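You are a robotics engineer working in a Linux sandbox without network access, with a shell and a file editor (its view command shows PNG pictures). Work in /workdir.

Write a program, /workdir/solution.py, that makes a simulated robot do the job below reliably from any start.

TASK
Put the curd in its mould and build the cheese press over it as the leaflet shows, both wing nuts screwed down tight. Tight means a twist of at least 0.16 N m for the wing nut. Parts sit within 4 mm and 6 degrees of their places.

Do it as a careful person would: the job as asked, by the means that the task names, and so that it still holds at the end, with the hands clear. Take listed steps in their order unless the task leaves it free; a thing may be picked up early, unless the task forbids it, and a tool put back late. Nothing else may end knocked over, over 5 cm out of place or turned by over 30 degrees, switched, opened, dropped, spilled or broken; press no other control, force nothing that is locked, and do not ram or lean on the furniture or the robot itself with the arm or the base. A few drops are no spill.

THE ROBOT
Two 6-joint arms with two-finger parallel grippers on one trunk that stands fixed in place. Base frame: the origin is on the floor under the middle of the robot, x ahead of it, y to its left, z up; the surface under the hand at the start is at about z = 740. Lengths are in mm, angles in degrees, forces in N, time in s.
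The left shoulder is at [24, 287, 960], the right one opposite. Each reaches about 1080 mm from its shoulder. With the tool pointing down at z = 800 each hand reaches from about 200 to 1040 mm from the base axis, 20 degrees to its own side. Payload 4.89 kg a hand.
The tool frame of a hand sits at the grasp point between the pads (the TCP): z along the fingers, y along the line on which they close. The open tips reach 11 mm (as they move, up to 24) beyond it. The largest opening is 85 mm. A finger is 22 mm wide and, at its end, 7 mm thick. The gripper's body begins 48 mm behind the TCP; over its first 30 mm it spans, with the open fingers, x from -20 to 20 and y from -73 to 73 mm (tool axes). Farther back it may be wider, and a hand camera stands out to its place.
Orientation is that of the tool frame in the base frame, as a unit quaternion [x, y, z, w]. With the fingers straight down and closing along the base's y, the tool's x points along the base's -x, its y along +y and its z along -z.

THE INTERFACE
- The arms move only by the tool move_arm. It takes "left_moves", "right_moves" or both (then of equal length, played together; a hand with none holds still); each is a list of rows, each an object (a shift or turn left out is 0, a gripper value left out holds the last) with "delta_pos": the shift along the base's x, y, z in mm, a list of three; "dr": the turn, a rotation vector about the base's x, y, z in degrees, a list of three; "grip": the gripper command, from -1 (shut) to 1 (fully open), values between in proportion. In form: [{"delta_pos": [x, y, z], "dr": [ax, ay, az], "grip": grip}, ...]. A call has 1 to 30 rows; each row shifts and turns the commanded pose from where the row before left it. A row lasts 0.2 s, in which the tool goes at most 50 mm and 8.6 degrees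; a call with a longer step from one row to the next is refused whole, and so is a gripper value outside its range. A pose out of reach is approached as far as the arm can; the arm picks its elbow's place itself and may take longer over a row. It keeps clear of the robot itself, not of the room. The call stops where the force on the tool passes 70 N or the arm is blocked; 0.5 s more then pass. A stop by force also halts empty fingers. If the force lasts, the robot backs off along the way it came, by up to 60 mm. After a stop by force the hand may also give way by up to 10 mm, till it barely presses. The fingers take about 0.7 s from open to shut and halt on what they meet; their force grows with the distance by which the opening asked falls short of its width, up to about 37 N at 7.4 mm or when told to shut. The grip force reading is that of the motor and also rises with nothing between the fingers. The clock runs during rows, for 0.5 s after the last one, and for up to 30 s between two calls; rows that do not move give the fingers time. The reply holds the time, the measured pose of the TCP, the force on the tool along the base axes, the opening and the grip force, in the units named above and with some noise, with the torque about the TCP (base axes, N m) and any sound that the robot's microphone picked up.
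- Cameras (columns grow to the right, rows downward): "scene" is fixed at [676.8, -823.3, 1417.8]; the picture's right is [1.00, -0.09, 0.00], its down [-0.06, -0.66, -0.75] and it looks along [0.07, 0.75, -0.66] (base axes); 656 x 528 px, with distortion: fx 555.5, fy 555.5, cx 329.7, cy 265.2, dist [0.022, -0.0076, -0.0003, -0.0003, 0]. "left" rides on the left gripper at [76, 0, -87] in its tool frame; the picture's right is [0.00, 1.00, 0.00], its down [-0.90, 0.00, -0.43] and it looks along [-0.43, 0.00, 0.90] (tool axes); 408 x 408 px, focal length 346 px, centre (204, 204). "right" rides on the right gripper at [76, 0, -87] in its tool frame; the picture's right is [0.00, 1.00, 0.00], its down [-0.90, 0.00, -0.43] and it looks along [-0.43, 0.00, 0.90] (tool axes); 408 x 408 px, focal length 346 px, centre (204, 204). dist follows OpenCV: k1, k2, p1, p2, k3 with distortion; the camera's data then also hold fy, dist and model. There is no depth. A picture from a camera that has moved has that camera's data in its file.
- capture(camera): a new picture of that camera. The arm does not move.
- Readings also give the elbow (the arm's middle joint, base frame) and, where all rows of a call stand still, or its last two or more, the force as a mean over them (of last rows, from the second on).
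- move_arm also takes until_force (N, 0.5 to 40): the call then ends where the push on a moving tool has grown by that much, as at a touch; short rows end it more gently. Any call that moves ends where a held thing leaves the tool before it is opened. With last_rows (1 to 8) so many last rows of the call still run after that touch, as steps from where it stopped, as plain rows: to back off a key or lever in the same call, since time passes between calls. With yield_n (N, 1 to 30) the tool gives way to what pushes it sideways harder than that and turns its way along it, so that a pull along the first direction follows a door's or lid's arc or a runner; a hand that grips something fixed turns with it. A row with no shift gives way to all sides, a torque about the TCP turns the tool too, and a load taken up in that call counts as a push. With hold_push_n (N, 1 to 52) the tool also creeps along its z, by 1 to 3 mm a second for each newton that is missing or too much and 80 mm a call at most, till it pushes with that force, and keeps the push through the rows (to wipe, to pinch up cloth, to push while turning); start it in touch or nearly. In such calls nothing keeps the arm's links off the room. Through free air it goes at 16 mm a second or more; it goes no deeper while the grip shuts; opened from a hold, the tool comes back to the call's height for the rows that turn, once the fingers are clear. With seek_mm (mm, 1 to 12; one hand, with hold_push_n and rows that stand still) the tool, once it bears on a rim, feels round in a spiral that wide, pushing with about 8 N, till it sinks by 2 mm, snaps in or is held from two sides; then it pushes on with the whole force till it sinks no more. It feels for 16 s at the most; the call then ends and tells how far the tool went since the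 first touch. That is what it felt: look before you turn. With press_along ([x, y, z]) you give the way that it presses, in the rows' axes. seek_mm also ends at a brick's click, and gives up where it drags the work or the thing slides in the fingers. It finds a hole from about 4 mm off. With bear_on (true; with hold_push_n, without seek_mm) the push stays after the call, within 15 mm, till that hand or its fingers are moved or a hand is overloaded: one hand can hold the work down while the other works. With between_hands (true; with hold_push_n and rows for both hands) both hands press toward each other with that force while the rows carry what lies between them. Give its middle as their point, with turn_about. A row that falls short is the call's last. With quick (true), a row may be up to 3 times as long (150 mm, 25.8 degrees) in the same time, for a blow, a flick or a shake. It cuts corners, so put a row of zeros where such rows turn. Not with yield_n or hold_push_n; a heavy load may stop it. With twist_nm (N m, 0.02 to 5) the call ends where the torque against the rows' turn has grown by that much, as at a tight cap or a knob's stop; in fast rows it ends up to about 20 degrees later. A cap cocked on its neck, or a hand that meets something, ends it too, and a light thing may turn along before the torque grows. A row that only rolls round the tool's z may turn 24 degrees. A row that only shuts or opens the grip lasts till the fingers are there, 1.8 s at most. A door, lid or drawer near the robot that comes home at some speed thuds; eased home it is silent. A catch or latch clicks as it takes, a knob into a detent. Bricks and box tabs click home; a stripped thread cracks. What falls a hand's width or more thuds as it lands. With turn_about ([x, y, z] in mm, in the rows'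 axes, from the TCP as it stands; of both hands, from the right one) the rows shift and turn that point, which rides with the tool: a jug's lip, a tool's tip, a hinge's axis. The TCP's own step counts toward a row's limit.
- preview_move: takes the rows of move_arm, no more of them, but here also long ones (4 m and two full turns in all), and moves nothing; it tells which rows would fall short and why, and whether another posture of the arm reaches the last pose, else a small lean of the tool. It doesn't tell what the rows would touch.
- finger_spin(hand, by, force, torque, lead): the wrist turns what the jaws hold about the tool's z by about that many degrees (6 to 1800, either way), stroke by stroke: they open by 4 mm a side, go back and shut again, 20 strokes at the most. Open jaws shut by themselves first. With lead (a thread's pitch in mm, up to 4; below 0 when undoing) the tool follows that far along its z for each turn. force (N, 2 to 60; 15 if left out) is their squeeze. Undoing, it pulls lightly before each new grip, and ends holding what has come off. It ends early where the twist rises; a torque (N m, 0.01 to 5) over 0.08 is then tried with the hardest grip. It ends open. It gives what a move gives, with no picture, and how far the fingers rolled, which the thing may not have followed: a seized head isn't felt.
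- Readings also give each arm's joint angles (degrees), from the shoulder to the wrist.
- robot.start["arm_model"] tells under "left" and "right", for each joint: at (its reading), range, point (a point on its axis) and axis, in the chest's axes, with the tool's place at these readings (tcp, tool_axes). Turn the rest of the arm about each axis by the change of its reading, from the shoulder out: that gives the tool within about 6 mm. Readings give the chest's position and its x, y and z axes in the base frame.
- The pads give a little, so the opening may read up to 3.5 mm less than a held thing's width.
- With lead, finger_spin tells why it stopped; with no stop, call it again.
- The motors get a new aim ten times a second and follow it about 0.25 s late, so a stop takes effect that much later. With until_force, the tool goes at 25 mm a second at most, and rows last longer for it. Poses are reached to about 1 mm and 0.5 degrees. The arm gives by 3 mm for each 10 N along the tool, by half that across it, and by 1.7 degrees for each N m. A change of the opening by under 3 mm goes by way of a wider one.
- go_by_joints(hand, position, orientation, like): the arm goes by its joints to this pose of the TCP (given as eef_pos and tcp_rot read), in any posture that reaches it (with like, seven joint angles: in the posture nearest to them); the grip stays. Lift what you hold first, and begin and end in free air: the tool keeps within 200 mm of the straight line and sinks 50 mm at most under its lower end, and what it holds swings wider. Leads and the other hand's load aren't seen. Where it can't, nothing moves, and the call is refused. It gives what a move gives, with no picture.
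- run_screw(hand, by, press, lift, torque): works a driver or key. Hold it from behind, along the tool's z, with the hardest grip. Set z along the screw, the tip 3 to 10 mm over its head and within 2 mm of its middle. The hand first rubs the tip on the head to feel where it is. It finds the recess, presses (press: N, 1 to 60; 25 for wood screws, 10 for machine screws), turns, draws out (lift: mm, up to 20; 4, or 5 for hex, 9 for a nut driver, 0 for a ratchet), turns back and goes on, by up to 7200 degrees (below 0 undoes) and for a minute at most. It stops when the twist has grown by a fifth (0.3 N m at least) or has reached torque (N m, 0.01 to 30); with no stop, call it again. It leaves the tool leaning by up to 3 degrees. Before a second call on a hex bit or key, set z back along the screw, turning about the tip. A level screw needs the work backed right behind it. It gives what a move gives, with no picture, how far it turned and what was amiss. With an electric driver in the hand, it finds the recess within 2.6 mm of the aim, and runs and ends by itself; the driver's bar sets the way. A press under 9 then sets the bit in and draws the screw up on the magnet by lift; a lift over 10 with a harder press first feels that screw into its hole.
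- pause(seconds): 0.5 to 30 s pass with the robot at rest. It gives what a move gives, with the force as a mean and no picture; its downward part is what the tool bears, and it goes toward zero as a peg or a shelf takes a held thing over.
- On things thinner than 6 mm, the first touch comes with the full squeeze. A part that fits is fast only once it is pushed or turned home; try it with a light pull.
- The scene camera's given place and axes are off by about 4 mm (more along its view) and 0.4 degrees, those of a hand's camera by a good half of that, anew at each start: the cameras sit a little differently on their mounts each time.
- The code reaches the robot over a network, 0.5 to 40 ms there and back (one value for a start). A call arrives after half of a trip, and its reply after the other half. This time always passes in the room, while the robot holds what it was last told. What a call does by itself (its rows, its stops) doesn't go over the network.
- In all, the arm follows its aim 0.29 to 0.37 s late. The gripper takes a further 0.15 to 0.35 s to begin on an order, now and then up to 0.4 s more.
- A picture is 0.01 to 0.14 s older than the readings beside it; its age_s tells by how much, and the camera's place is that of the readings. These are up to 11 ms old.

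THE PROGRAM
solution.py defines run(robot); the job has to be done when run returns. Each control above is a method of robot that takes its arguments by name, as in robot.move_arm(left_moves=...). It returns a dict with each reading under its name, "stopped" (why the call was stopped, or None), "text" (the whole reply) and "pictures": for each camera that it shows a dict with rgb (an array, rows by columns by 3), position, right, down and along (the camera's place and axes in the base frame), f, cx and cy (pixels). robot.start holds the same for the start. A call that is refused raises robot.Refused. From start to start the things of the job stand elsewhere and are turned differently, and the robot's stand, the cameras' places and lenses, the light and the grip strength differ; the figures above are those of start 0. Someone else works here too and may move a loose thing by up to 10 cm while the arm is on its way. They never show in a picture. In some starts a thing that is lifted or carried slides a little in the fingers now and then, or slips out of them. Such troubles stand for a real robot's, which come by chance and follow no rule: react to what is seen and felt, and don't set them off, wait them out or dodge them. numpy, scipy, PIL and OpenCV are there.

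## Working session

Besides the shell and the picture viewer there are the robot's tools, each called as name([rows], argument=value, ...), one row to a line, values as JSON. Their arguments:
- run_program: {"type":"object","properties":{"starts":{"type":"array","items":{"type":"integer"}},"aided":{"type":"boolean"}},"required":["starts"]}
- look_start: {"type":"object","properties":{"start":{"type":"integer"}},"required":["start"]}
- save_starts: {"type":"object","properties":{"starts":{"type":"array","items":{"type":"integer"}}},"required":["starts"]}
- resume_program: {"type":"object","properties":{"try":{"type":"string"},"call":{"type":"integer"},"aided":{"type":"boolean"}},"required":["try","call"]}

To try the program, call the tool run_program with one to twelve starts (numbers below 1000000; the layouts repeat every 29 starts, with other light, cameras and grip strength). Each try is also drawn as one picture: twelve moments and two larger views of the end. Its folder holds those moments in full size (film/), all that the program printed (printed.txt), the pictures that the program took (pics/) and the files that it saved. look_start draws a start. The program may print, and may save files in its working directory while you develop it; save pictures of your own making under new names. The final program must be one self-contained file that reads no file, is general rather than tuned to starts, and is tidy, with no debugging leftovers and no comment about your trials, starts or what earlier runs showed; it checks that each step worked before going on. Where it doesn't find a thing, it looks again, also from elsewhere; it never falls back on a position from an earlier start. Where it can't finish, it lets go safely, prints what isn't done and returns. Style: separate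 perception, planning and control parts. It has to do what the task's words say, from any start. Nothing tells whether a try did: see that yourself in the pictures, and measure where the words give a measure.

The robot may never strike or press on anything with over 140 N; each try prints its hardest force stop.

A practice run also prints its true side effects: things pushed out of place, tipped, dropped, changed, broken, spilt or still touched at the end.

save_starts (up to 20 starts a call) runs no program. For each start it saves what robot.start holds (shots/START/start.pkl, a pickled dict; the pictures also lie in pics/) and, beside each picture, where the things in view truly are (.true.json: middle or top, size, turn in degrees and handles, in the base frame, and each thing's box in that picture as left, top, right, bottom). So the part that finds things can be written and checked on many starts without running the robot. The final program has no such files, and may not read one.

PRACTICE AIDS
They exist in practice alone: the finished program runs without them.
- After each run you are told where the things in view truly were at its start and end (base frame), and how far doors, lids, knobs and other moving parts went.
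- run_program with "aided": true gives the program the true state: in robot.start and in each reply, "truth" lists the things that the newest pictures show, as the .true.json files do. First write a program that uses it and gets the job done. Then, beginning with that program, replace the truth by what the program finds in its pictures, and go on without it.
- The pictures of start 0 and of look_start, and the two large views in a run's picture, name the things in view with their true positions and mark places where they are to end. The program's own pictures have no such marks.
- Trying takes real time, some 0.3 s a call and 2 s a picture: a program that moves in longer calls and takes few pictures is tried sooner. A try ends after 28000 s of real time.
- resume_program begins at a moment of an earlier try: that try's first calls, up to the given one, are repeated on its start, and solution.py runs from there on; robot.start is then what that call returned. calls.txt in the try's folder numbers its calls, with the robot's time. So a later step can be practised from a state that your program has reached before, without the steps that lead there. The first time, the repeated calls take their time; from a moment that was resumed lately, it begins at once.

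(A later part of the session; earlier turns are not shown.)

```bash
cd /workdir && wc -l src/*.py && cat src/a_head.py src/b_cat.py
```

```text
   172 src/a_head.py
   157 src/b_cat.py
   243 src/c_see.py
   280 src/c_tfind.py
   450 src/d_plan.py
    43 src/devarm.py
    62 src/devtail.py
   115 src/e_arm.py
   522 src/f_job.py
    92 src/kin.py
    77 src/t1.py
    19 src/t2.py
    40 src/t3.py
    34 src/t4.py
    25 src/t5.py
  2331 total
"""Builds a cheese press over the curd, as the leaflet shows.

The file has five parts: geometry, the catalogue of the press's parts, perception (pictures to
poses), planning (poses to grasps, viewpoints and routes) and control (the arms and the job).
Lengths are in mm, angles in degrees, forces in N; a pose is a 4 x 4 matrix in the base frame.
"""
from dataclasses import dataclass
from functools import lru_cache
from itertools import product

import cv2
import numpy as np
from scipy import ndimage
from scipy.spatial import ConvexHull
from scipy.spatial.transform import Rotation

# ------------------------------------------------------------------------------------------------
# Geometry
# ------------------------------------------------------------------------------------------------

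X, Y, UP = np.eye(3)
FLAT = np.array([1.0, 1.0, 0.0])


def unit(v):
    v = np.asarray(v, float)
    return v / np.maximum(np.linalg.norm(v, axis=-1, keepdims=True), 1e-9)


def spin(axis, degrees):
    return Rotation.from_rotvec(unit(axis) * degrees, degrees=True).as_matrix()


def turn_between(before, after):
    """The rotation vector that takes one attitude into another."""
    return Rotation.from_matrix(after @ before.T).as_rotvec(degrees=True)


def heading(degrees):
    return np.array([np.cos(np.radians(degrees)), np.sin(np.radians(degrees)), 0.0])


def bearing(v):
    return np.degrees(np.arctan2(v[1], v[0]))


def angle(a, b):
    return np.degrees(np.arccos(np.clip(unit(a) @ unit(b), -1, 1)))


def apart(a, b):
    """The distance between points as seen from above."""
    return np.linalg.norm(np.asarray(a)[..., :2] - np.asarray(b)[..., :2], axis=-1)


def wrap(degrees, period=360):
    return (degrees + period / 2) % period - period / 2


def pose(attitude=np.eye(3), position=(0, 0, 0)):
    T = np.eye(4)
    T[:3, :3], T[:3, 3] = attitude, position
    return T


def shifted(T, by):
    return pose(T[:3, :3], T[:3, 3] + by)


def backed(tool, by):
    """The tool's pose after it has drawn back along its fingers."""
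    return shifted(tool, -by * tool[:3, 2])


def turned(T, attitude, about):
    """The pose T after a turn about a point."""
    return pose(attitude @ T[:3, :3], about + attitude @ (T[:3, 3] - about))


def place(T, points):
    return np.asarray(points, float) @ T[:3, :3].T + T[:3, 3]


def inverse(T):
    return pose(T[:3, :3].T, -T[:3, :3].T @ T[:3, 3])


def down(yaw):
    """The tool pointing down; at yaw 0 its camera is on the side of the robot."""
    return spin(UP, yaw) @ np.diag([-1.0, 1.0, -1.0])


def lathe(*profile, at=(0, 0), sides=36):
    """The corners of a turned shape with the given (radius, height) profile."""
    rim = np.array([heading(360 * i / sides) for i in range(sides)])
    return np.concatenate([rim * radius + [*at, z] for radius, z in profile])


def block(xs, ys, zs):
    return np.array(list(product(xs, ys, zs)), float)


class Solid:
    """A shape made of convex pieces, with sample points along all of its edges.

    marks are circles drawn on level faces: (radius, height, +1 on top or -1 below, x).
    A solid with a mouth (its radius) is hollow, and what stands inside can be seen through there.
    Edges lower than seen_from are left out: a wall that mirrors the ground shows no foot.
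    """

    def __init__(self, pieces, marks=(), spacing=4.0, mouth=0.0, seen_from=-np.inf):
        self.pieces, self.mouth, self.planes, samples = pieces, mouth, [], []
        for corners in pieces:
            hull = ConvexHull(corners)
            self.planes.append(np.unique(hull.equations.round(5), axis=0))
            for one, neighbours in enumerate(hull.neighbors):
                for other in neighbours[neighbours > one]:
                    faces = hull.equations[[one, other]]
                    if faces[0, :3] @ faces[1, :3] < 0.9999:
                        ends = np.intersect1d(hull.simplices[one], hull.simplices[other])
                        samples += self._along(*corners[ends], faces, spacing)
        for radius, z, side, x in marks:
            rim = lathe((radius / 0.99, z), at=(x, 0), sides=22)
            for a, b in zip(rim, np.roll(rim, 1, axis=0)):
                samples += self._along(a, b, np.array([[0, 0, side, -side * z]] * 2), 99)
        samples = [sample for sample in samples if sample[0][2] > seen_from]
        self.points, self.tangents, self.faces, self.lengths = map(np.array, zip(*samples))
        bend = np.sum(self.faces[:, 0, :3] * self.faces[:, 1, :3], axis=1)
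        self.sharp = (bend < 0.85) | (bend > 0.9999)
        self.outward = unit(self.faces[:, :, :3].sum(axis=1))
        self.corners = np.concatenate(pieces)
        self.middle = (self.corners.min(axis=0) + self.corners.max(axis=0)) / 2
        self.half = self.corners.max(axis=0) - self.middle
        self.radius = np.linalg.norm(self.corners - self.middle, axis=1).max()

    @staticmethod
    def _along(a, b, faces, spacing):
        length = np.linalg.norm(b - a)
        count = max(1, round(length / spacing))
        return [(a + (b - a) * (i + 0.5) / count, (b - a) / length, faces, length / count)
                for i in range(count)]

    def edges_seen(self, eyes):
        """For eyes in the solid's frame: which samples are on its outline, and which on creases."""
        facing = (eyes @ self.faces.reshape(-1, 4)[:, :3].T + self.faces[..., 3].ravel()) > 0
        one, other = facing[..., 0::2], facing[..., 1::2]
        return one ^ other, one & other & self.sharp

    def distance(self, points, limit):
        """About how near the points come to the solid (in its frame), if nearer than limit."""
        points = points[np.all(np.abs(points - self.middle) < self.half + limit, axis=1)]
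        return min((points @ planes[:, :3].T + planes[:, 3]).max(axis=1).min(initial=limit)
                   for planes in self.planes)

    def hides(self, points, eye):
        """Which of the points the solid hides from the eye (all in the solid's frame)."""
        hidden = np.zeros(len(points), bool)
        for planes in self.planes:
            start = points @ planes[:, :3].T + planes[:, 3] + 0.4
            slope = (eye - points) @ planes[:, :3].T
            cross = -start / np.where(np.abs(slope) < 1e-9, 1e-9, slope)
            enter = np.where(slope < 0, cross, 0).max(axis=1)
            leave = np.where(slope >= 0, cross, np.inf)
            way_out = np.minimum(leave.min(axis=1), 1)
            crossed = enter < way_out
            if self.mouth:
                by_wall = apart(points + way_out[:, None] * (eye - points), (0, 0)) > self.mouth
                crossed &= (enter > 0) | by_wall | (planes[leave.argmin(axis=1), 2] < 0.99)
            hidden |= crossed
        return hidden



# ------------------------------------------------------------------------------------------------
# Catalogue: the parts (origin in the middle of the underside, z up), the hand and the leaflet
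# ------------------------------------------------------------------------------------------------

TABLE = 740.0
ROD_X, ROD_TOP, PEG_SHOULDER = 77.0, 219.0, 18.0
LEVELS = np.array([0, 10, 16, PEG_SHOULDER])  # table, peg board, bar, peg


@dataclass(eq=False)
class Kind:
    name: str
    colour: str
    solid: Solid
    round: bool = True
    reversible: bool = False


def wing(side):
    outline = [(6.5, 1.5), (10.5, 3.5), (21, 14.5), (20.5, 22), (13.5, 22), (6.5, 12)]
    return np.array([(side * x, y, z) for x, z in outline for y in (-1.8, 1.8)])


def bore(radius, top, bottom=0, x=0):
    return [(radius, top, 1, x), (radius, bottom, -1, x)]


BASE = Kind("base", "dark wood", Solid(
    [block((-104.6, 104.6), (-61.6, 61.6), (1, 34))]
    + [lathe((4, 34), (4, ROD_TOP), at=(x, 0), sides=12) for x in (-ROD_X, ROD_X)],
    [(44.5, 36.5, 1, 0), (48.5, 36.5, 1, 0)], 5), round=False)
BOARD = Kind("peg board", "dark wood", Solid(
    [block((-99.5, 99.5), (-49.5, 49.5), (0, 10))]), round=False)
PEG = Kind("peg", "dark wood", Solid(
    [lathe((8, 10), (8, PEG_SHOULDER), sides=12), lathe((3, PEG_SHOULDER), (3, 24), sides=8)]))
PEG_PLACES = block((-65, 0, 65), (-26, 26), (0,))
SAUCER = Kind("saucer", "grey", Solid([lathe((36, 0), (59, 12))], mouth=58))
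PAN = Kind("pan", "grey", Solid(
    [lathe((42, 0), (52.2, 20.5))], [(50, 20.5, 1, 0)], mouth=51, seen_from=1))
MOULD = Kind("mould", "grey", Solid(
    [lathe((34.5, 0), (34.5, 74))], [(31.5, 74, 1, 0)], mouth=31))
CURD = Kind("curd", "cream", Solid(
    [lathe((24, 0), (28.5, 5), (28.5, 49), (24, 54))]), reversible=True)
FOLLOWER = Kind("follower", "pale wood", Solid(
    [lathe((28.6, 0), (29.4, 12)), lathe((7, 12), (7, 30), (5, 33), sides=18)], spacing=3))
PUSHER = Kind("pusher", "blue", Solid(
    [lathe((23, 0), (23, 36))], bore(7.3, 36), 3), reversible=True)
BAR = Kind("bar", "pale wood", Solid(
    [block((-98, 98), (-16, 16), (0, 16))], bore(4.4, 16, x=-ROD_X) + bore(4.4, 16, x=ROD_X)),
    round=False, reversible=True)
SPRING = Kind("spring", "red", Solid(
    [lathe((8.5, 0.5), (8.5, 27.5), sides=24)], bore(5.5, 27.5, 0.5), 2), reversible=True)
WASHER = Kind("washer", "grey", Solid(
    [lathe((12.5, 0), (12.5, 5))], bore(4.2, 5), 2.5), reversible=True)
NUT = Kind("wing nut", "brass", Solid(
    [lathe((8, 0), (8, 12), sides=24), wing(1), wing(-1)], bore(3.6, 12), 2), round=False)
PITCH = 1.25


@dataclass(eq=False)
class Thing:
    kind: Kind
    pose: np.ndarray
    quality: float = 0.0

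    @property
    def middle(self):
        return place(self.pose, self.kind.solid.middle)

    @property
    def corners(self):
        return place(self.pose, self.kind.solid.corners)

    @property
    def tilt(self):
        return angle(self.pose[:3, 2], UP)

    @property
    def flipped(self):
        """The pose with the other end up."""
        return turned(self.pose, spin(self.pose[:3, 0], 180), self.middle)

    def distance(self, points, limit):
        return self.kind.solid.distance(place(inverse(self.pose), points), limit)

    def gap(self, other, limit):
        """About how much air there is between two things, if less than limit."""
        sizes = self.kind.solid.radius + other.kind.solid.radius
        if np.linalg.norm(self.middle - other.middle) > sizes + limit:
            return limit
        return min(a.kind.solid.distance(place(inverse(a.pose) @ b.pose, b.kind.solid.points), limit)
                   for a, b in ((self, other), (other, self)))


@dataclass(eq=False)
class Seat:
    """A step of the leaflet. Heights are above the table: level is that of the part's underside
    in its place, entry that of the rim or tip which it has to get past."""
    kind: Kind
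    level: float
    entry: float
    x: float = 0.0
    centred_on: Kind = BASE
    tips_above: float = 0.0
    part: Thing = None

    @property
    def on_rod(self):
        return self.entry == ROD_TOP


def leaflet():
    """The steps in their order."""
    def pair(kind, level, **more):
        return [Seat(kind, level, ROD_TOP, x, **more) for x in (-ROD_X, ROD_X)]

    return [Seat(PAN, 34, 38), Seat(MOULD, 38, 56),
            Seat(CURD, 42, 112, centred_on=MOULD, tips_above=114),
            Seat(FOLLOWER, 96, 112, centred_on=MOULD), Seat(PUSHER, 108, 129, centred_on=FOLLOWER),
            Seat(BAR, 144, ROD_TOP), *pair(SPRING, 160), Seat(BAR, 188, ROD_TOP),
            *pair(WASHER, 204, tips_above=205), *pair(NUT, 209)]


MOUNT = pose(spin(Y, -25.47) @ spin(UP, 90), (76, 0, -86.7))
WIDE_OPEN = 85.0


def tip_reach(opening):
    """How far the finger tips stand out beyond the TCP at this opening."""
    return -32.8 + np.sqrt(57.0 ** 2 - (opening / 2 - 5.8) ** 2)


def finger_pieces(opening):
    """The pads and knuckles at this opening, as convex pieces in the tool frame."""
    half, tip = opening / 2, tip_reach(opening)
    pad = np.concatenate([block((-11, 11), (half, half + 7), (tip,)),
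                          block((-11, 11), (half, half + 12.5), (tip - 7, tip - 38))])
    knuckle = np.concatenate([block((-14, 14), (half, half + 15), (tip - 34,)),
                              block((-20, 20), (half - 4, half + 31), (tip - 45,)),
                              block((-20, 20), (half - 4, 45 + 0.33 * opening), (-48, -78))])
    return [piece * [1, side, 1] for piece in (pad, knuckle) for side in (1, -1)]


@lru_cache(maxsize=None)
def hand(opening):
    """The whole hand with its camera, at an opening in whole mm."""
    body = [block((-22, 22), (-45, 45), (-48, -98)), lathe((42, -96), (42, -205), sides=12),
            block((20, 100), (-18, 18), (-76, -115)), block((-58, -20), (-18, 18), (-78, -120))]
    return Kind("hand", "grey", Solid(finger_pieces(opening) + body, spacing=7))


PADS = Kind("open pads", "grey", Solid(
    [np.concatenate([block((11,), (44, 49.1), (-26.7, 10.8)),
                     block((-11,), (42.5, 49.1), (-26.7, 10.8))]) * [1, side, 1]
     for side in (1, -1)], spacing=1.5))
```

```bash
cd /workdir && cat src/f_job.py
```

```text
SURVEY = [(545, 150), (790, 150), (790, 430), (545, 430)]  # for the left arm; mirrored for the right
SURVEY_HEIGHT = 1070.0
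SNUG, TIGHT = 0.12, 0.25  # N m: where a nut begins to bear, and half as much again as is asked
TRIES = 9


class Job:
    """Finds the parts and builds the press, mending what goes wrong on the way."""

    def __init__(self, robot):
        self.arms = {arm.link: arm for arm in (Arm(robot, "left"), Arm(robot, "right"))}
        self.seats = leaflet()
        self.bench = None
        self.missing = []
        self.tight = []
        self.setbacks = 0

    def do(self):
        self.survey()
        self.persist(self.bring_base_within_reach)
        for seat in self.seats:
            self.persist(self.fill, seat)
            print(f"The {seat.kind.name} is in its place.")
        self.persist(self.tighten)

    def persist(self, step, *arguments):
        """Repeats a step till it tells that it is done, setting things right after each mishap."""
        self.setbacks = 0
        for _ in range(TRIES):
            try:
                self.recover()
                if step(*arguments):
                    return
            except Mishap as mishap:
                print(f"{mishap}.")
                self.setbacks += 1
        raise Stuck("a step has failed too often")

    def recover(self):
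        """Empties the hands and finds whatever is no longer where it was."""
        self.empty_hands()
        while self.missing:
            thing = self.missing[0]
            if thing in self.bench.things:
                self.bench.things.remove(thing)
            self.update(thing, self.find_again(thing))
            self.bench.things.append(self.missing.pop(0))

    def empty_hands(self):
        for arm in self.arms.values():
            if arm.load:
                arm.pause()
                self.missing += [arm.load] * (arm.load not in self.missing)
                if arm.opening < 1.5 or arm.feel(shifted(arm.tool, 25 * UP), 2 * FIRM):
                    self.let_go(arm, arm.grasp.opening)
                    continue
                arm.grasp.start = arm.load.pose
                goal = plan_rest(self.bench, arm.load, arm.grasp, arm.link)
                if goal is None:
                    raise Stuck(f"there is no room to put the {arm.load.kind.name} down")
                self.set_down(arm, goal)

    def lose(self, thing, why):
        """Notes that a thing has to be looked for, and gives the mishap to raise."""
        self.missing.append(thing)
        return Mishap(f"The {thing.kind.name} {why}")

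    @property
    def base(self):
        return self.bench.all_of(BASE)[0]

    @property
    def built(self):
        return [seat.part for seat in self.seats if seat.part]

    @property
    def loose(self):
        return [thing for thing in self.bench.things
                if thing.kind in GRIPS and thing.kind is not BASE and thing not in self.built]

    @property
    def sure(self):
        """The grade from which a sighting is believed; less is asked after each setback."""
        return max(0.35, 0.5 - 0.03 * self.setbacks)

    # Getting about

    def travel(self, arm, goal, opening=None):
        for other in self.arms.values():
            if other is not arm:
                self.park(other)
        self.go(arm, goal, opening)

    def go(self, arm, goal, opening):
        floor = TABLE + (45 if arm.load else 100) + 10 * self.setbacks
        if self.bench and self.bench.all_of(BASE):
            route = plan_route(self.bench, arm.link, arm.tool, goal,
                               max(arm.opening, opening or 0), floor, arm.load)
        else:
            route = plan_high_route(arm.link, arm.tool, goal)
        arm.follow(route, opening)

    def park(self, arm):
        spot_aside = pose(down(0), (450, 480 * arm.link.side, SURVEY_HEIGHT))
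        if np.abs(arm.tool - spot_aside).max() > 20:
            self.go(arm, spot_aside, None)

    # Finding things

    def views_from(self, arm, tools):
        views = []
        for tool in tools:
            self.travel(arm, arm.link.drawn_in(tool), WIDE_OPEN)
            views.append(arm.look())
        return views

    def sweep(self, number):
        """Pictures of the whole table; each further sweep takes them from other places and sides."""
        turn, shift = [(0, (20, 20)), (70, (-50, 70)), (-70, (40, -70))][number]
        views = []
        for link, arm in self.arms.items():
            views += self.views_from(arm, [
                pose(down(turn), (x + shift[0] * bool(number), link.side * y + shift[1], SURVEY_HEIGHT))
                for x, y in SURVEY])
        return views

    def survey(self):
        """Makes the map of the bench, and fits the cameras' mounts to the things on it."""
        wanted = {kind: 1 for kind in (BASE, BOARD, SAUCER, PAN, MOULD, CURD, FOLLOWER, PUSHER)}
        wanted.update({BAR: 2, WASHER: 2})
        views = self.sweep(0)
        for arm in self.arms.values():
            own = [view for view in views if view.camera is arm.camera]
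            arm.camera.learn_colour(own)
            find_pads(own[0])
        bench = self.bench = Bench(views)
        bench.enter_standing(wanted, views)
        for number in (1, 2):
            if any(len(bench.all_of(kind)) < wanted[kind] for kind in wanted if kind is not WASHER):
                views += self.sweep(number)
                bench.enter_standing(wanted, views)
        if not bench.all_of(BASE):
            raise Stuck("the base is nowhere to be seen")
        bench.enter_fixtures(views)
        near = []
        for link, arm in self.arms.items():
            near += self.views_from(arm, plan_calibration(link, self.base))
        fit([thing for thing in bench.things if thing.kind is not PEG], views + near, RESTING,
            bench.things, spans=(5, 4, 3, 3, 2, 2), cameras=[arm.camera for arm in self.arms.values()])
        for kind in dict.fromkeys(seat.kind for seat in self.seats):
            while len(bench.all_of(kind)) < sum(seat.kind is kind for seat in self.seats):
                bench.things.append(self.search(kind, views=views))

    def inspect(self, guess):
        """The thing near a guess, as pictures from several sides show it."""
        plans = {link: plan_views(self.bench, link, guess) for link in self.arms}
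        link = min(plans, key=lambda link: apart(link.shoulder, guess.middle) - 300 * len(plans[link]))
        views = self.views_from(self.arms[link], plans[link])
        return recognise(guess, views, self.bench.things) if views else Thing(guess.kind, guess.pose)

    def look_around(self, point):
        link = min(self.arms, key=lambda link: apart(link.shoulder, point))
        return self.views_from(self.arms[link], plan_lookouts(self.bench, link, point))

    def lookouts(self, near, views):
        """Sets of pictures to search in: those at hand, from around a point, and of the whole table."""
        if views:
            yield views
        if near is not None:
            yield self.look_around(near)
        for number in range(3):
            yield self.sweep(number)

    def search(self, kind, near=None, views=None):
        """A thing of this kind that the map doesn't hold yet."""
        finds = []
        for pictures in self.lookouts(near, views):
            for guess in self.bench.fresh_guesses(kind, pictures)[:3]:
                thing = self.inspect(guess)
                if not self.bench.is_taken(thing):
                    finds.append(thing)
                    if thing.quality > self.sure + 0.08:
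                        return thing
        best = max(finds, key=lambda thing: thing.quality, default=None)
        if best is None or best.quality < self.sure - 0.05:
            raise Stuck(f"a {kind.name} is nowhere to be seen")
        return best

    def find_again(self, thing):
        if thing.kind is BASE:
            seen = relocate(thing, self.built, self.look_around(thing.middle), self.bench.things)
            if seen.quality > self.sure - 0.1:
                return seen
        return self.search(thing.kind, thing.middle)

    def update(self, thing, seen):
        """Takes over a thing's new pose; what is built on the base goes along with it."""
        if thing.kind is BASE:
            ends = [seen.pose, seen.pose @ pose(spin(UP, 180))]
            seen.pose = max(ends, key=lambda end: end[:3, 0] @ thing.pose[:3, 0])
            for part in self.built:
                part.pose = seen.pose @ inverse(thing.pose) @ part.pose
        thing.pose, thing.quality = seen.pose, seen.quality

    def confirm(self, thing, view):
        """Whether the view shows the thing about where it should be. Its pose is corrected,
        unless a poor view merely agrees with it."""
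        seen = refit(thing, [view], self.bench.things)
        agrees = apart(seen.corners, thing.corners).max() < 3.5
        if seen.quality > (0.62 if agrees else self.sure):
            self.update(thing, seen)
            return True
        return agrees and seen.quality > 0.25

    # Handling things

    def reach_round(self, arm, tool):
        """Brings the open fingers in from where they stand ready, and tells whether they got there."""
        arm.settle(backed(tool, APPROACH), 0.9)
        touched = arm.feel(backed(tool, 2), 5)
        return not touched or np.linalg.norm(arm.tool[:3, 3] - tool[:3, 3]) < 4

    def pinch(self, thing, grasp):
        """Closes a hand on the thing, looking twice on the way in that it is still there."""
        arm, alike = self.arms[grasp.link], inverse(thing.pose) @ grasp.start

        def tool():
            return thing.pose @ alike @ grasp.hold

        self.travel(arm, backed(tool(), APPROACH), grasp.opening)
        if not self.confirm(thing, arm.look()):
            raise self.lose(thing, "is no longer where it was")
        self.bench.failed_grasps.append(tool())
        if not (self.reach_round(arm, tool()) and self.confirm(thing, arm.look())):
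            arm.back_off()
            raise self.lose(thing, "is not between the fingers")
        arm.settle(tool(), 0.7)
        miss = place(inverse(arm.tool), tool()[:3, 3])
        arm.open_to(0)
        if not arm.is_pinching(grasp.width):
            self.let_go(arm, grasp.opening)
            raise self.lose(thing, "did not sit right in the fingers")
        self.bench.failed_grasps.pop()
        grasp.hold = grasp.hold @ pose(position=-miss * [1, 0, 1] * (thing.kind is not PAN))
        return arm

    def pick_up(self, thing, grasp):
        arm = self.pinch(thing, grasp)
        arm.load, arm.grasp = thing, grasp
        if arm.feel(shifted(arm.tool, 15 * UP), 2 * FIRM):
            raise Mishap(f"The {thing.kind.name} does not come away")
        return arm

    def let_go(self, arm, opening):
        arm.open_to(opening)
        arm.back_off()

    def check_hold(self, arm, view):
        """Whether the view shows how the load sits in the fingers; if so, the grasp is corrected."""
        seen = refit_held(arm.load, view, self.bench.things)
        if seen.quality > self.sure - 0.1:
            arm.load.pose, arm.grasp.hold = seen.pose, inverse(seen.pose) @ arm.tool
        return arm.load.pose is seen.pose

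    def sink(self, arm, level, force):
        """Lowers the load straight down to a level, and tells whether it has touched before that."""
        return arm.feel(shifted(arm.tool, UP * (TABLE + level - arm.load.pose[2, 3])), force)

    def set_down(self, arm, goal):
        """Puts the load on the table, where it then has to be looked at afresh."""
        thing, grasp = arm.load, arm.grasp
        self.travel(arm, shifted(goal @ grasp.hold, 30 * UP))
        self.check_hold(arm, arm.look())
        arm.settle(shifted(goal @ grasp.hold, 25 * UP), 1.5)
        arm.feel(shifted(arm.tool, -30 * UP), LIGHT)
        self.missing += [thing] * (thing not in self.missing)
        self.let_go(arm, grasp.opening)
        seen = self.inspect_again(thing)
        if seen.quality > self.sure + 0.08:
            self.update(thing, seen)
            self.missing.remove(thing)

    def inspect_again(self, thing):
        self.bench.things.remove(thing)
        try:
            return self.inspect(Thing(thing.kind, levelled(thing.pose, thing.middle)))
        finally:
            self.bench.things.append(thing)

    def lay_out(self, thing, avoided=()):
        """Moves a part to open table, handy for the arm that will build it in; tells whether it could."""
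        seat = next(seat for seat in self.seats if seat.kind is thing.kind and not seat.part)
        able = self.able(seat) or {link: apart(link.shoulder, self.base.middle) for link in self.arms}
        plan = plan_laying_out(self.bench, self.arms, thing, min(able, key=able.get), avoided)
        if plan:
            self.set_down(self.pick_up(thing, plan[0]), plan[1])
        return bool(plan)

    # Building

    def bring_base_within_reach(self):
        """Draws the base nearer by one of its rods, if a hand can't get over the other."""
        base = self.base
        plan = plan_drag(self.bench, self.arms, base, self.loose)
        if plan is None:
            raise Stuck("the base is out of reach")
        shift, in_the_way = plan
        if not shift.any():
            return True
        if in_the_way:
            if not any(self.lay_out(thing, sweep_of(base, shift)) for thing in in_the_way):
                raise self.lose(in_the_way[0], "is in the way of the base")
            return False
        plan = plan_plain_grasp(self.bench, dict.fromkeys(self.arms, 0), base)
        if plan is None:
            raise Stuck("the base is out of reach")
        arm = self.pinch(base, plan[1])
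        arm.feel(shifted(arm.tool, shift), 25)
        self.let_go(arm, plan[1].opening)
        base.pose = shifted(base.pose, shift)
        self.missing.append(base)
        return False

    def target(self, seat):
        """The pose of the part in its seat."""
        centre = next((part for part in self.built if part.kind is seat.centred_on), self.base)
        x, y, _ = place(centre.pose, (seat.x, 0, 0))
        return pose(self.base.pose[:3, :3], (x, y, TABLE + seat.level))

    def able(self, seat):
        ignored = self.built + self.bench.all_of(seat.kind)
        return builders(self.bench, self.arms, seat, self.target(seat), ignored)

    def fetch(self, seat):
        """Picks up a part as it is built in and gives the arm; or moves one to make that possible."""
        able, loose = self.able(seat), self.loose
        if not able:
            raise Stuck(f"no hand can reach the place of the {seat.kind.name}")
        plans = {part: plan_plain_grasp(self.bench, able, part) for part in loose if part.kind is seat.kind}
        parts = sorted(plans, key=lambda part: (plans[part] or [100])[0] + 20 * len(burdens(part, loose)))
        part = parts[0]
        movers = burdens(part, loose)
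        if not plans[part]:
            movers += parts + [other for other in loose if other not in parts and other.gap(part, 40) < 40]
        if any(self.lay_out(mover) for mover in movers):
            return None
        if not plans[part]:
            raise self.lose(part, "lies where no hand can take it")
        return self.pick_up(part, plans[part][1])

    def fill(self, seat):
        """Brings a part to its seat, and tells whether it has got that far."""
        arm = None if seat.part else self.fetch(seat)
        if arm is None:
            return bool(seat.part)
        part = arm.load
        if not any(self.put_on(arm, seat) for _ in range(4)):
            raise Mishap(f"The {seat.kind.name} would not go into its place")
        if seat.kind is NUT:
            seat.part = part
            self.screw(arm, seat, 6, 15)
            return True
        self.let_go(arm, arm.grasp.width + 10)
        self.check_seated(arm, part, seat)
        seat.part = part
        return True

    def put_on(self, arm, seat):
        """One go at bringing the load from above into its seat; tells whether it is there."""
        part, grasp = arm.load, arm.grasp
        seating = seatings(self.bench, arm.link, seat, self.target(seat), grasp.hold, self.built + [part])
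        if seating is None:
            raise Mishap(f"The {seat.kind.name} sits badly in the fingers")

        def tool_at(level):
            goal = self.target(seat) @ pose(spin(UP, seating[1]))
            return shifted(goal @ grasp.hold, UP * (level - seat.level))

        self.travel(arm, tool_at(seat.entry + 24))
        view = arm.look()
        if not self.check_hold(arm, view):
            raise Mishap(f"The {seat.kind.name} has shifted in the fingers")
        if not self.confirm(self.base, view):
            raise self.lose(self.base, "is no longer where it was")
        if seat.centred_on is MOULD:
            self.confirm(self.built[1], view)
        if not arm.feel(tool_at(seat.entry + 3), LIGHT):
            arm.settle(tool_at(seat.entry + 3), 0.35 if seat.on_rod else 0.6)
            if self.start_nut(arm, seat) if seat.kind is NUT else self.lower(arm, seat, tool_at):
                return True
        if self.sink(arm, seat.entry + 15, 2 * FIRM):
            raise Mishap(f"The {seat.kind.name} is jammed")
        return False

    def lower(self, arm, seat, tool_at):
        """Lets the load down past its entry, and tells whether it has got as far as it should."""
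        level = max(seat.level, seat.tips_above - lowest(arm.grasp.hold, arm.grasp.width))
        if seat.on_rod:
            if self.sink(arm, seat.entry - 9, LIGHT):
                arm.seek()
        elif not self.sink(arm, level + 4, LIGHT):
            arm.settle(tool_at(level + 4), 0.5)
        rests = level == seat.level and not seat.x
        self.sink(arm, level - 3 * rests + 0.5, FIRM if seat.on_rod else LIGHT)
        if arm.load.pose[2, 3] - TABLE > level + 2.5:
            self.check_hold(arm, arm.look())
        return arm.load.pose[2, 3] - TABLE < level + 2.5

    def check_seated(self, arm, part, seat):
        """Makes sure by eye that the part sits in its place."""
        def is_seated():
            off = part.pose[:3, 3] - self.target(seat)[:3, 3]
            lean = 1.5 if part.kind is PAN else 5
            return apart(off, (0, 0)) < 3 and abs(off[2]) < 3 + 4 * bool(seat.x) and part.tilt < lean

        view = arm.look()
        self.confirm(self.base, view)
        part.pose = pose(levelled(part.pose, part.middle)[:3, :3], self.target(seat)[:3, 3])
        if part.kind is CURD and shows_top(part, view):
            return
        seen = refit(part, [view], self.bench.things)
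        self.update(part, seen)
        if seen.quality > (0.7 if part.kind is PAN else 0.4) and is_seated():
            return
        seen = self.inspect_again(part)
        if seen.quality < 0.3:
            raise self.lose(part, "is not to be seen in its place")
        self.update(part, seen)
        if not is_seated():
            raise Mishap(f"The {part.kind.name} is off its place")

    def start_nut(self, arm, seat):
        """Turns the nut on the rod's tip, and tells by a light pull whether the thread has caught."""
        self.sink(arm, seat.entry - 5, LIGHT)
        for _ in range(3):
            arm.roll(90, 16, hold_push_n=4)
        on_rod = arm.tool
        if not arm.feel(shifted(on_rod, 4 * UP), LIGHT):
            return False
        arm.play(rows_between(arm.tool, on_rod, 4))
        arm.load.pose = levelled(arm.load.pose, arm.load.pose[:3, 3])
        arm.load = None
        return True

    def screw(self, arm, seat, strokes, step):
        """Cranks a nut round by its wings, half a turn a stroke, till it is tight at the latest."""
        nut, link = seat.part, arm.link
        try:
            for _ in range(strokes):
                start = plan_stroke(link, nut)
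                arm.open_to(WINGS_CLEAR)
                arm.roll(link.turn_left(arm.tool) - link.turn_left(start), 23)
                arm.settle(start, 0.7)
                arm.open_to(CRANK_OPENING)
                tight = arm.roll(link.turn_left(arm.tool), step, twist_nm=SNUG) and self.bear_on(arm)
                turn = max(0, link.turn_left(start) - link.turn_left(arm.tool) - CRANK_LAG)
                sink = min(PITCH * turn / 360, nut.pose[2, 3] - TABLE - seat.level)
                nut.pose = nut.pose @ pose(spin(UP, -turn), -sink * UP)
                if turn > 20:
                    self.tight.clear()
                if tight:
                    self.tight.append(seat)
                    return
        finally:
            self.let_go(arm, WINGS_CLEAR)

    def bear_on(self, arm):
        """Turns the nut on by small steps, and tells whether it comes to hold against the full twist."""
        for _ in range(16):
            if arm.twist > TIGHT and arm.mean_twist() > TIGHT:
                print(f"A wing nut holds against {arm.twist:.2f} N m.")
                return True
            arm.roll(min(1.5, arm.link.turn_left(arm.tool)), 2)
        if arm.mean_twist() > SNUG and arm.link.turn_left(arm.tool) > 3:
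            raise Mishap("The press gives way to the twist")
        return False

    def tighten(self):
        """Turns the two nuts in turn, so that the bars stay level, till neither gives any more."""
        nuts = [seat for seat in self.seats if seat.kind is NUT]
        for seat in nuts * 5:
            if seat not in self.tight:
                self.screw(self.reach_nut(seat), seat, 4, 4)
        return len(self.tight) == len(nuts)

    def reach_nut(self, seat):
        """Brings open fingers round a nut that is on its rod, and gives the arm that they are on."""
        nut = seat.part
        link = plan_cranking_arm(self.bench, self.arms, nut, self.built)
        if link is None:
            raise Stuck("no hand can reach a wing nut")
        arm = self.arms[link]
        self.travel(arm, backed(plan_stroke(link, nut), APPROACH), WINGS_CLEAR)
        if not self.confirm(self.base, arm.look()):
            raise self.lose(self.base, "is no longer where it was")
        nut.pose = shifted(nut.pose, (self.target(seat) - nut.pose)[:3, 3] * FLAT)
        if not self.reach_round(arm, pose(arm.tool[:3, :3], place(nut.pose, CRANK_HOLD[:3, 3]))):
            arm.back_off()
            raise Mishap("The fingers have met the wing nut")
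        return arm

    def finish(self):
        """Takes the hands clear, and tells what is left undone."""
        for step in [self.empty_hands] + [lambda arm=arm: self.park(arm) for arm in self.arms.values()]:
            try:
                step()
            except (Mishap, Stuck) as trouble:
                print(f"While clearing the hands: {trouble}.")
        undone = [f"fitting a {seat.kind.name}" for seat in self.seats if not seat.part]
        undone += ["tightening a wing nut"] * (2 - len(self.tight))
        print("Not done: " + ", ".join(undone) + "." if undone else "The press is built and tight.")


def run(robot):
    job = Job(robot)
    try:
        job.do()
    except (Mishap, Stuck, robot.Refused) as reason:
        print(f"The job has to stop: {reason}.")
    job.finish()
```

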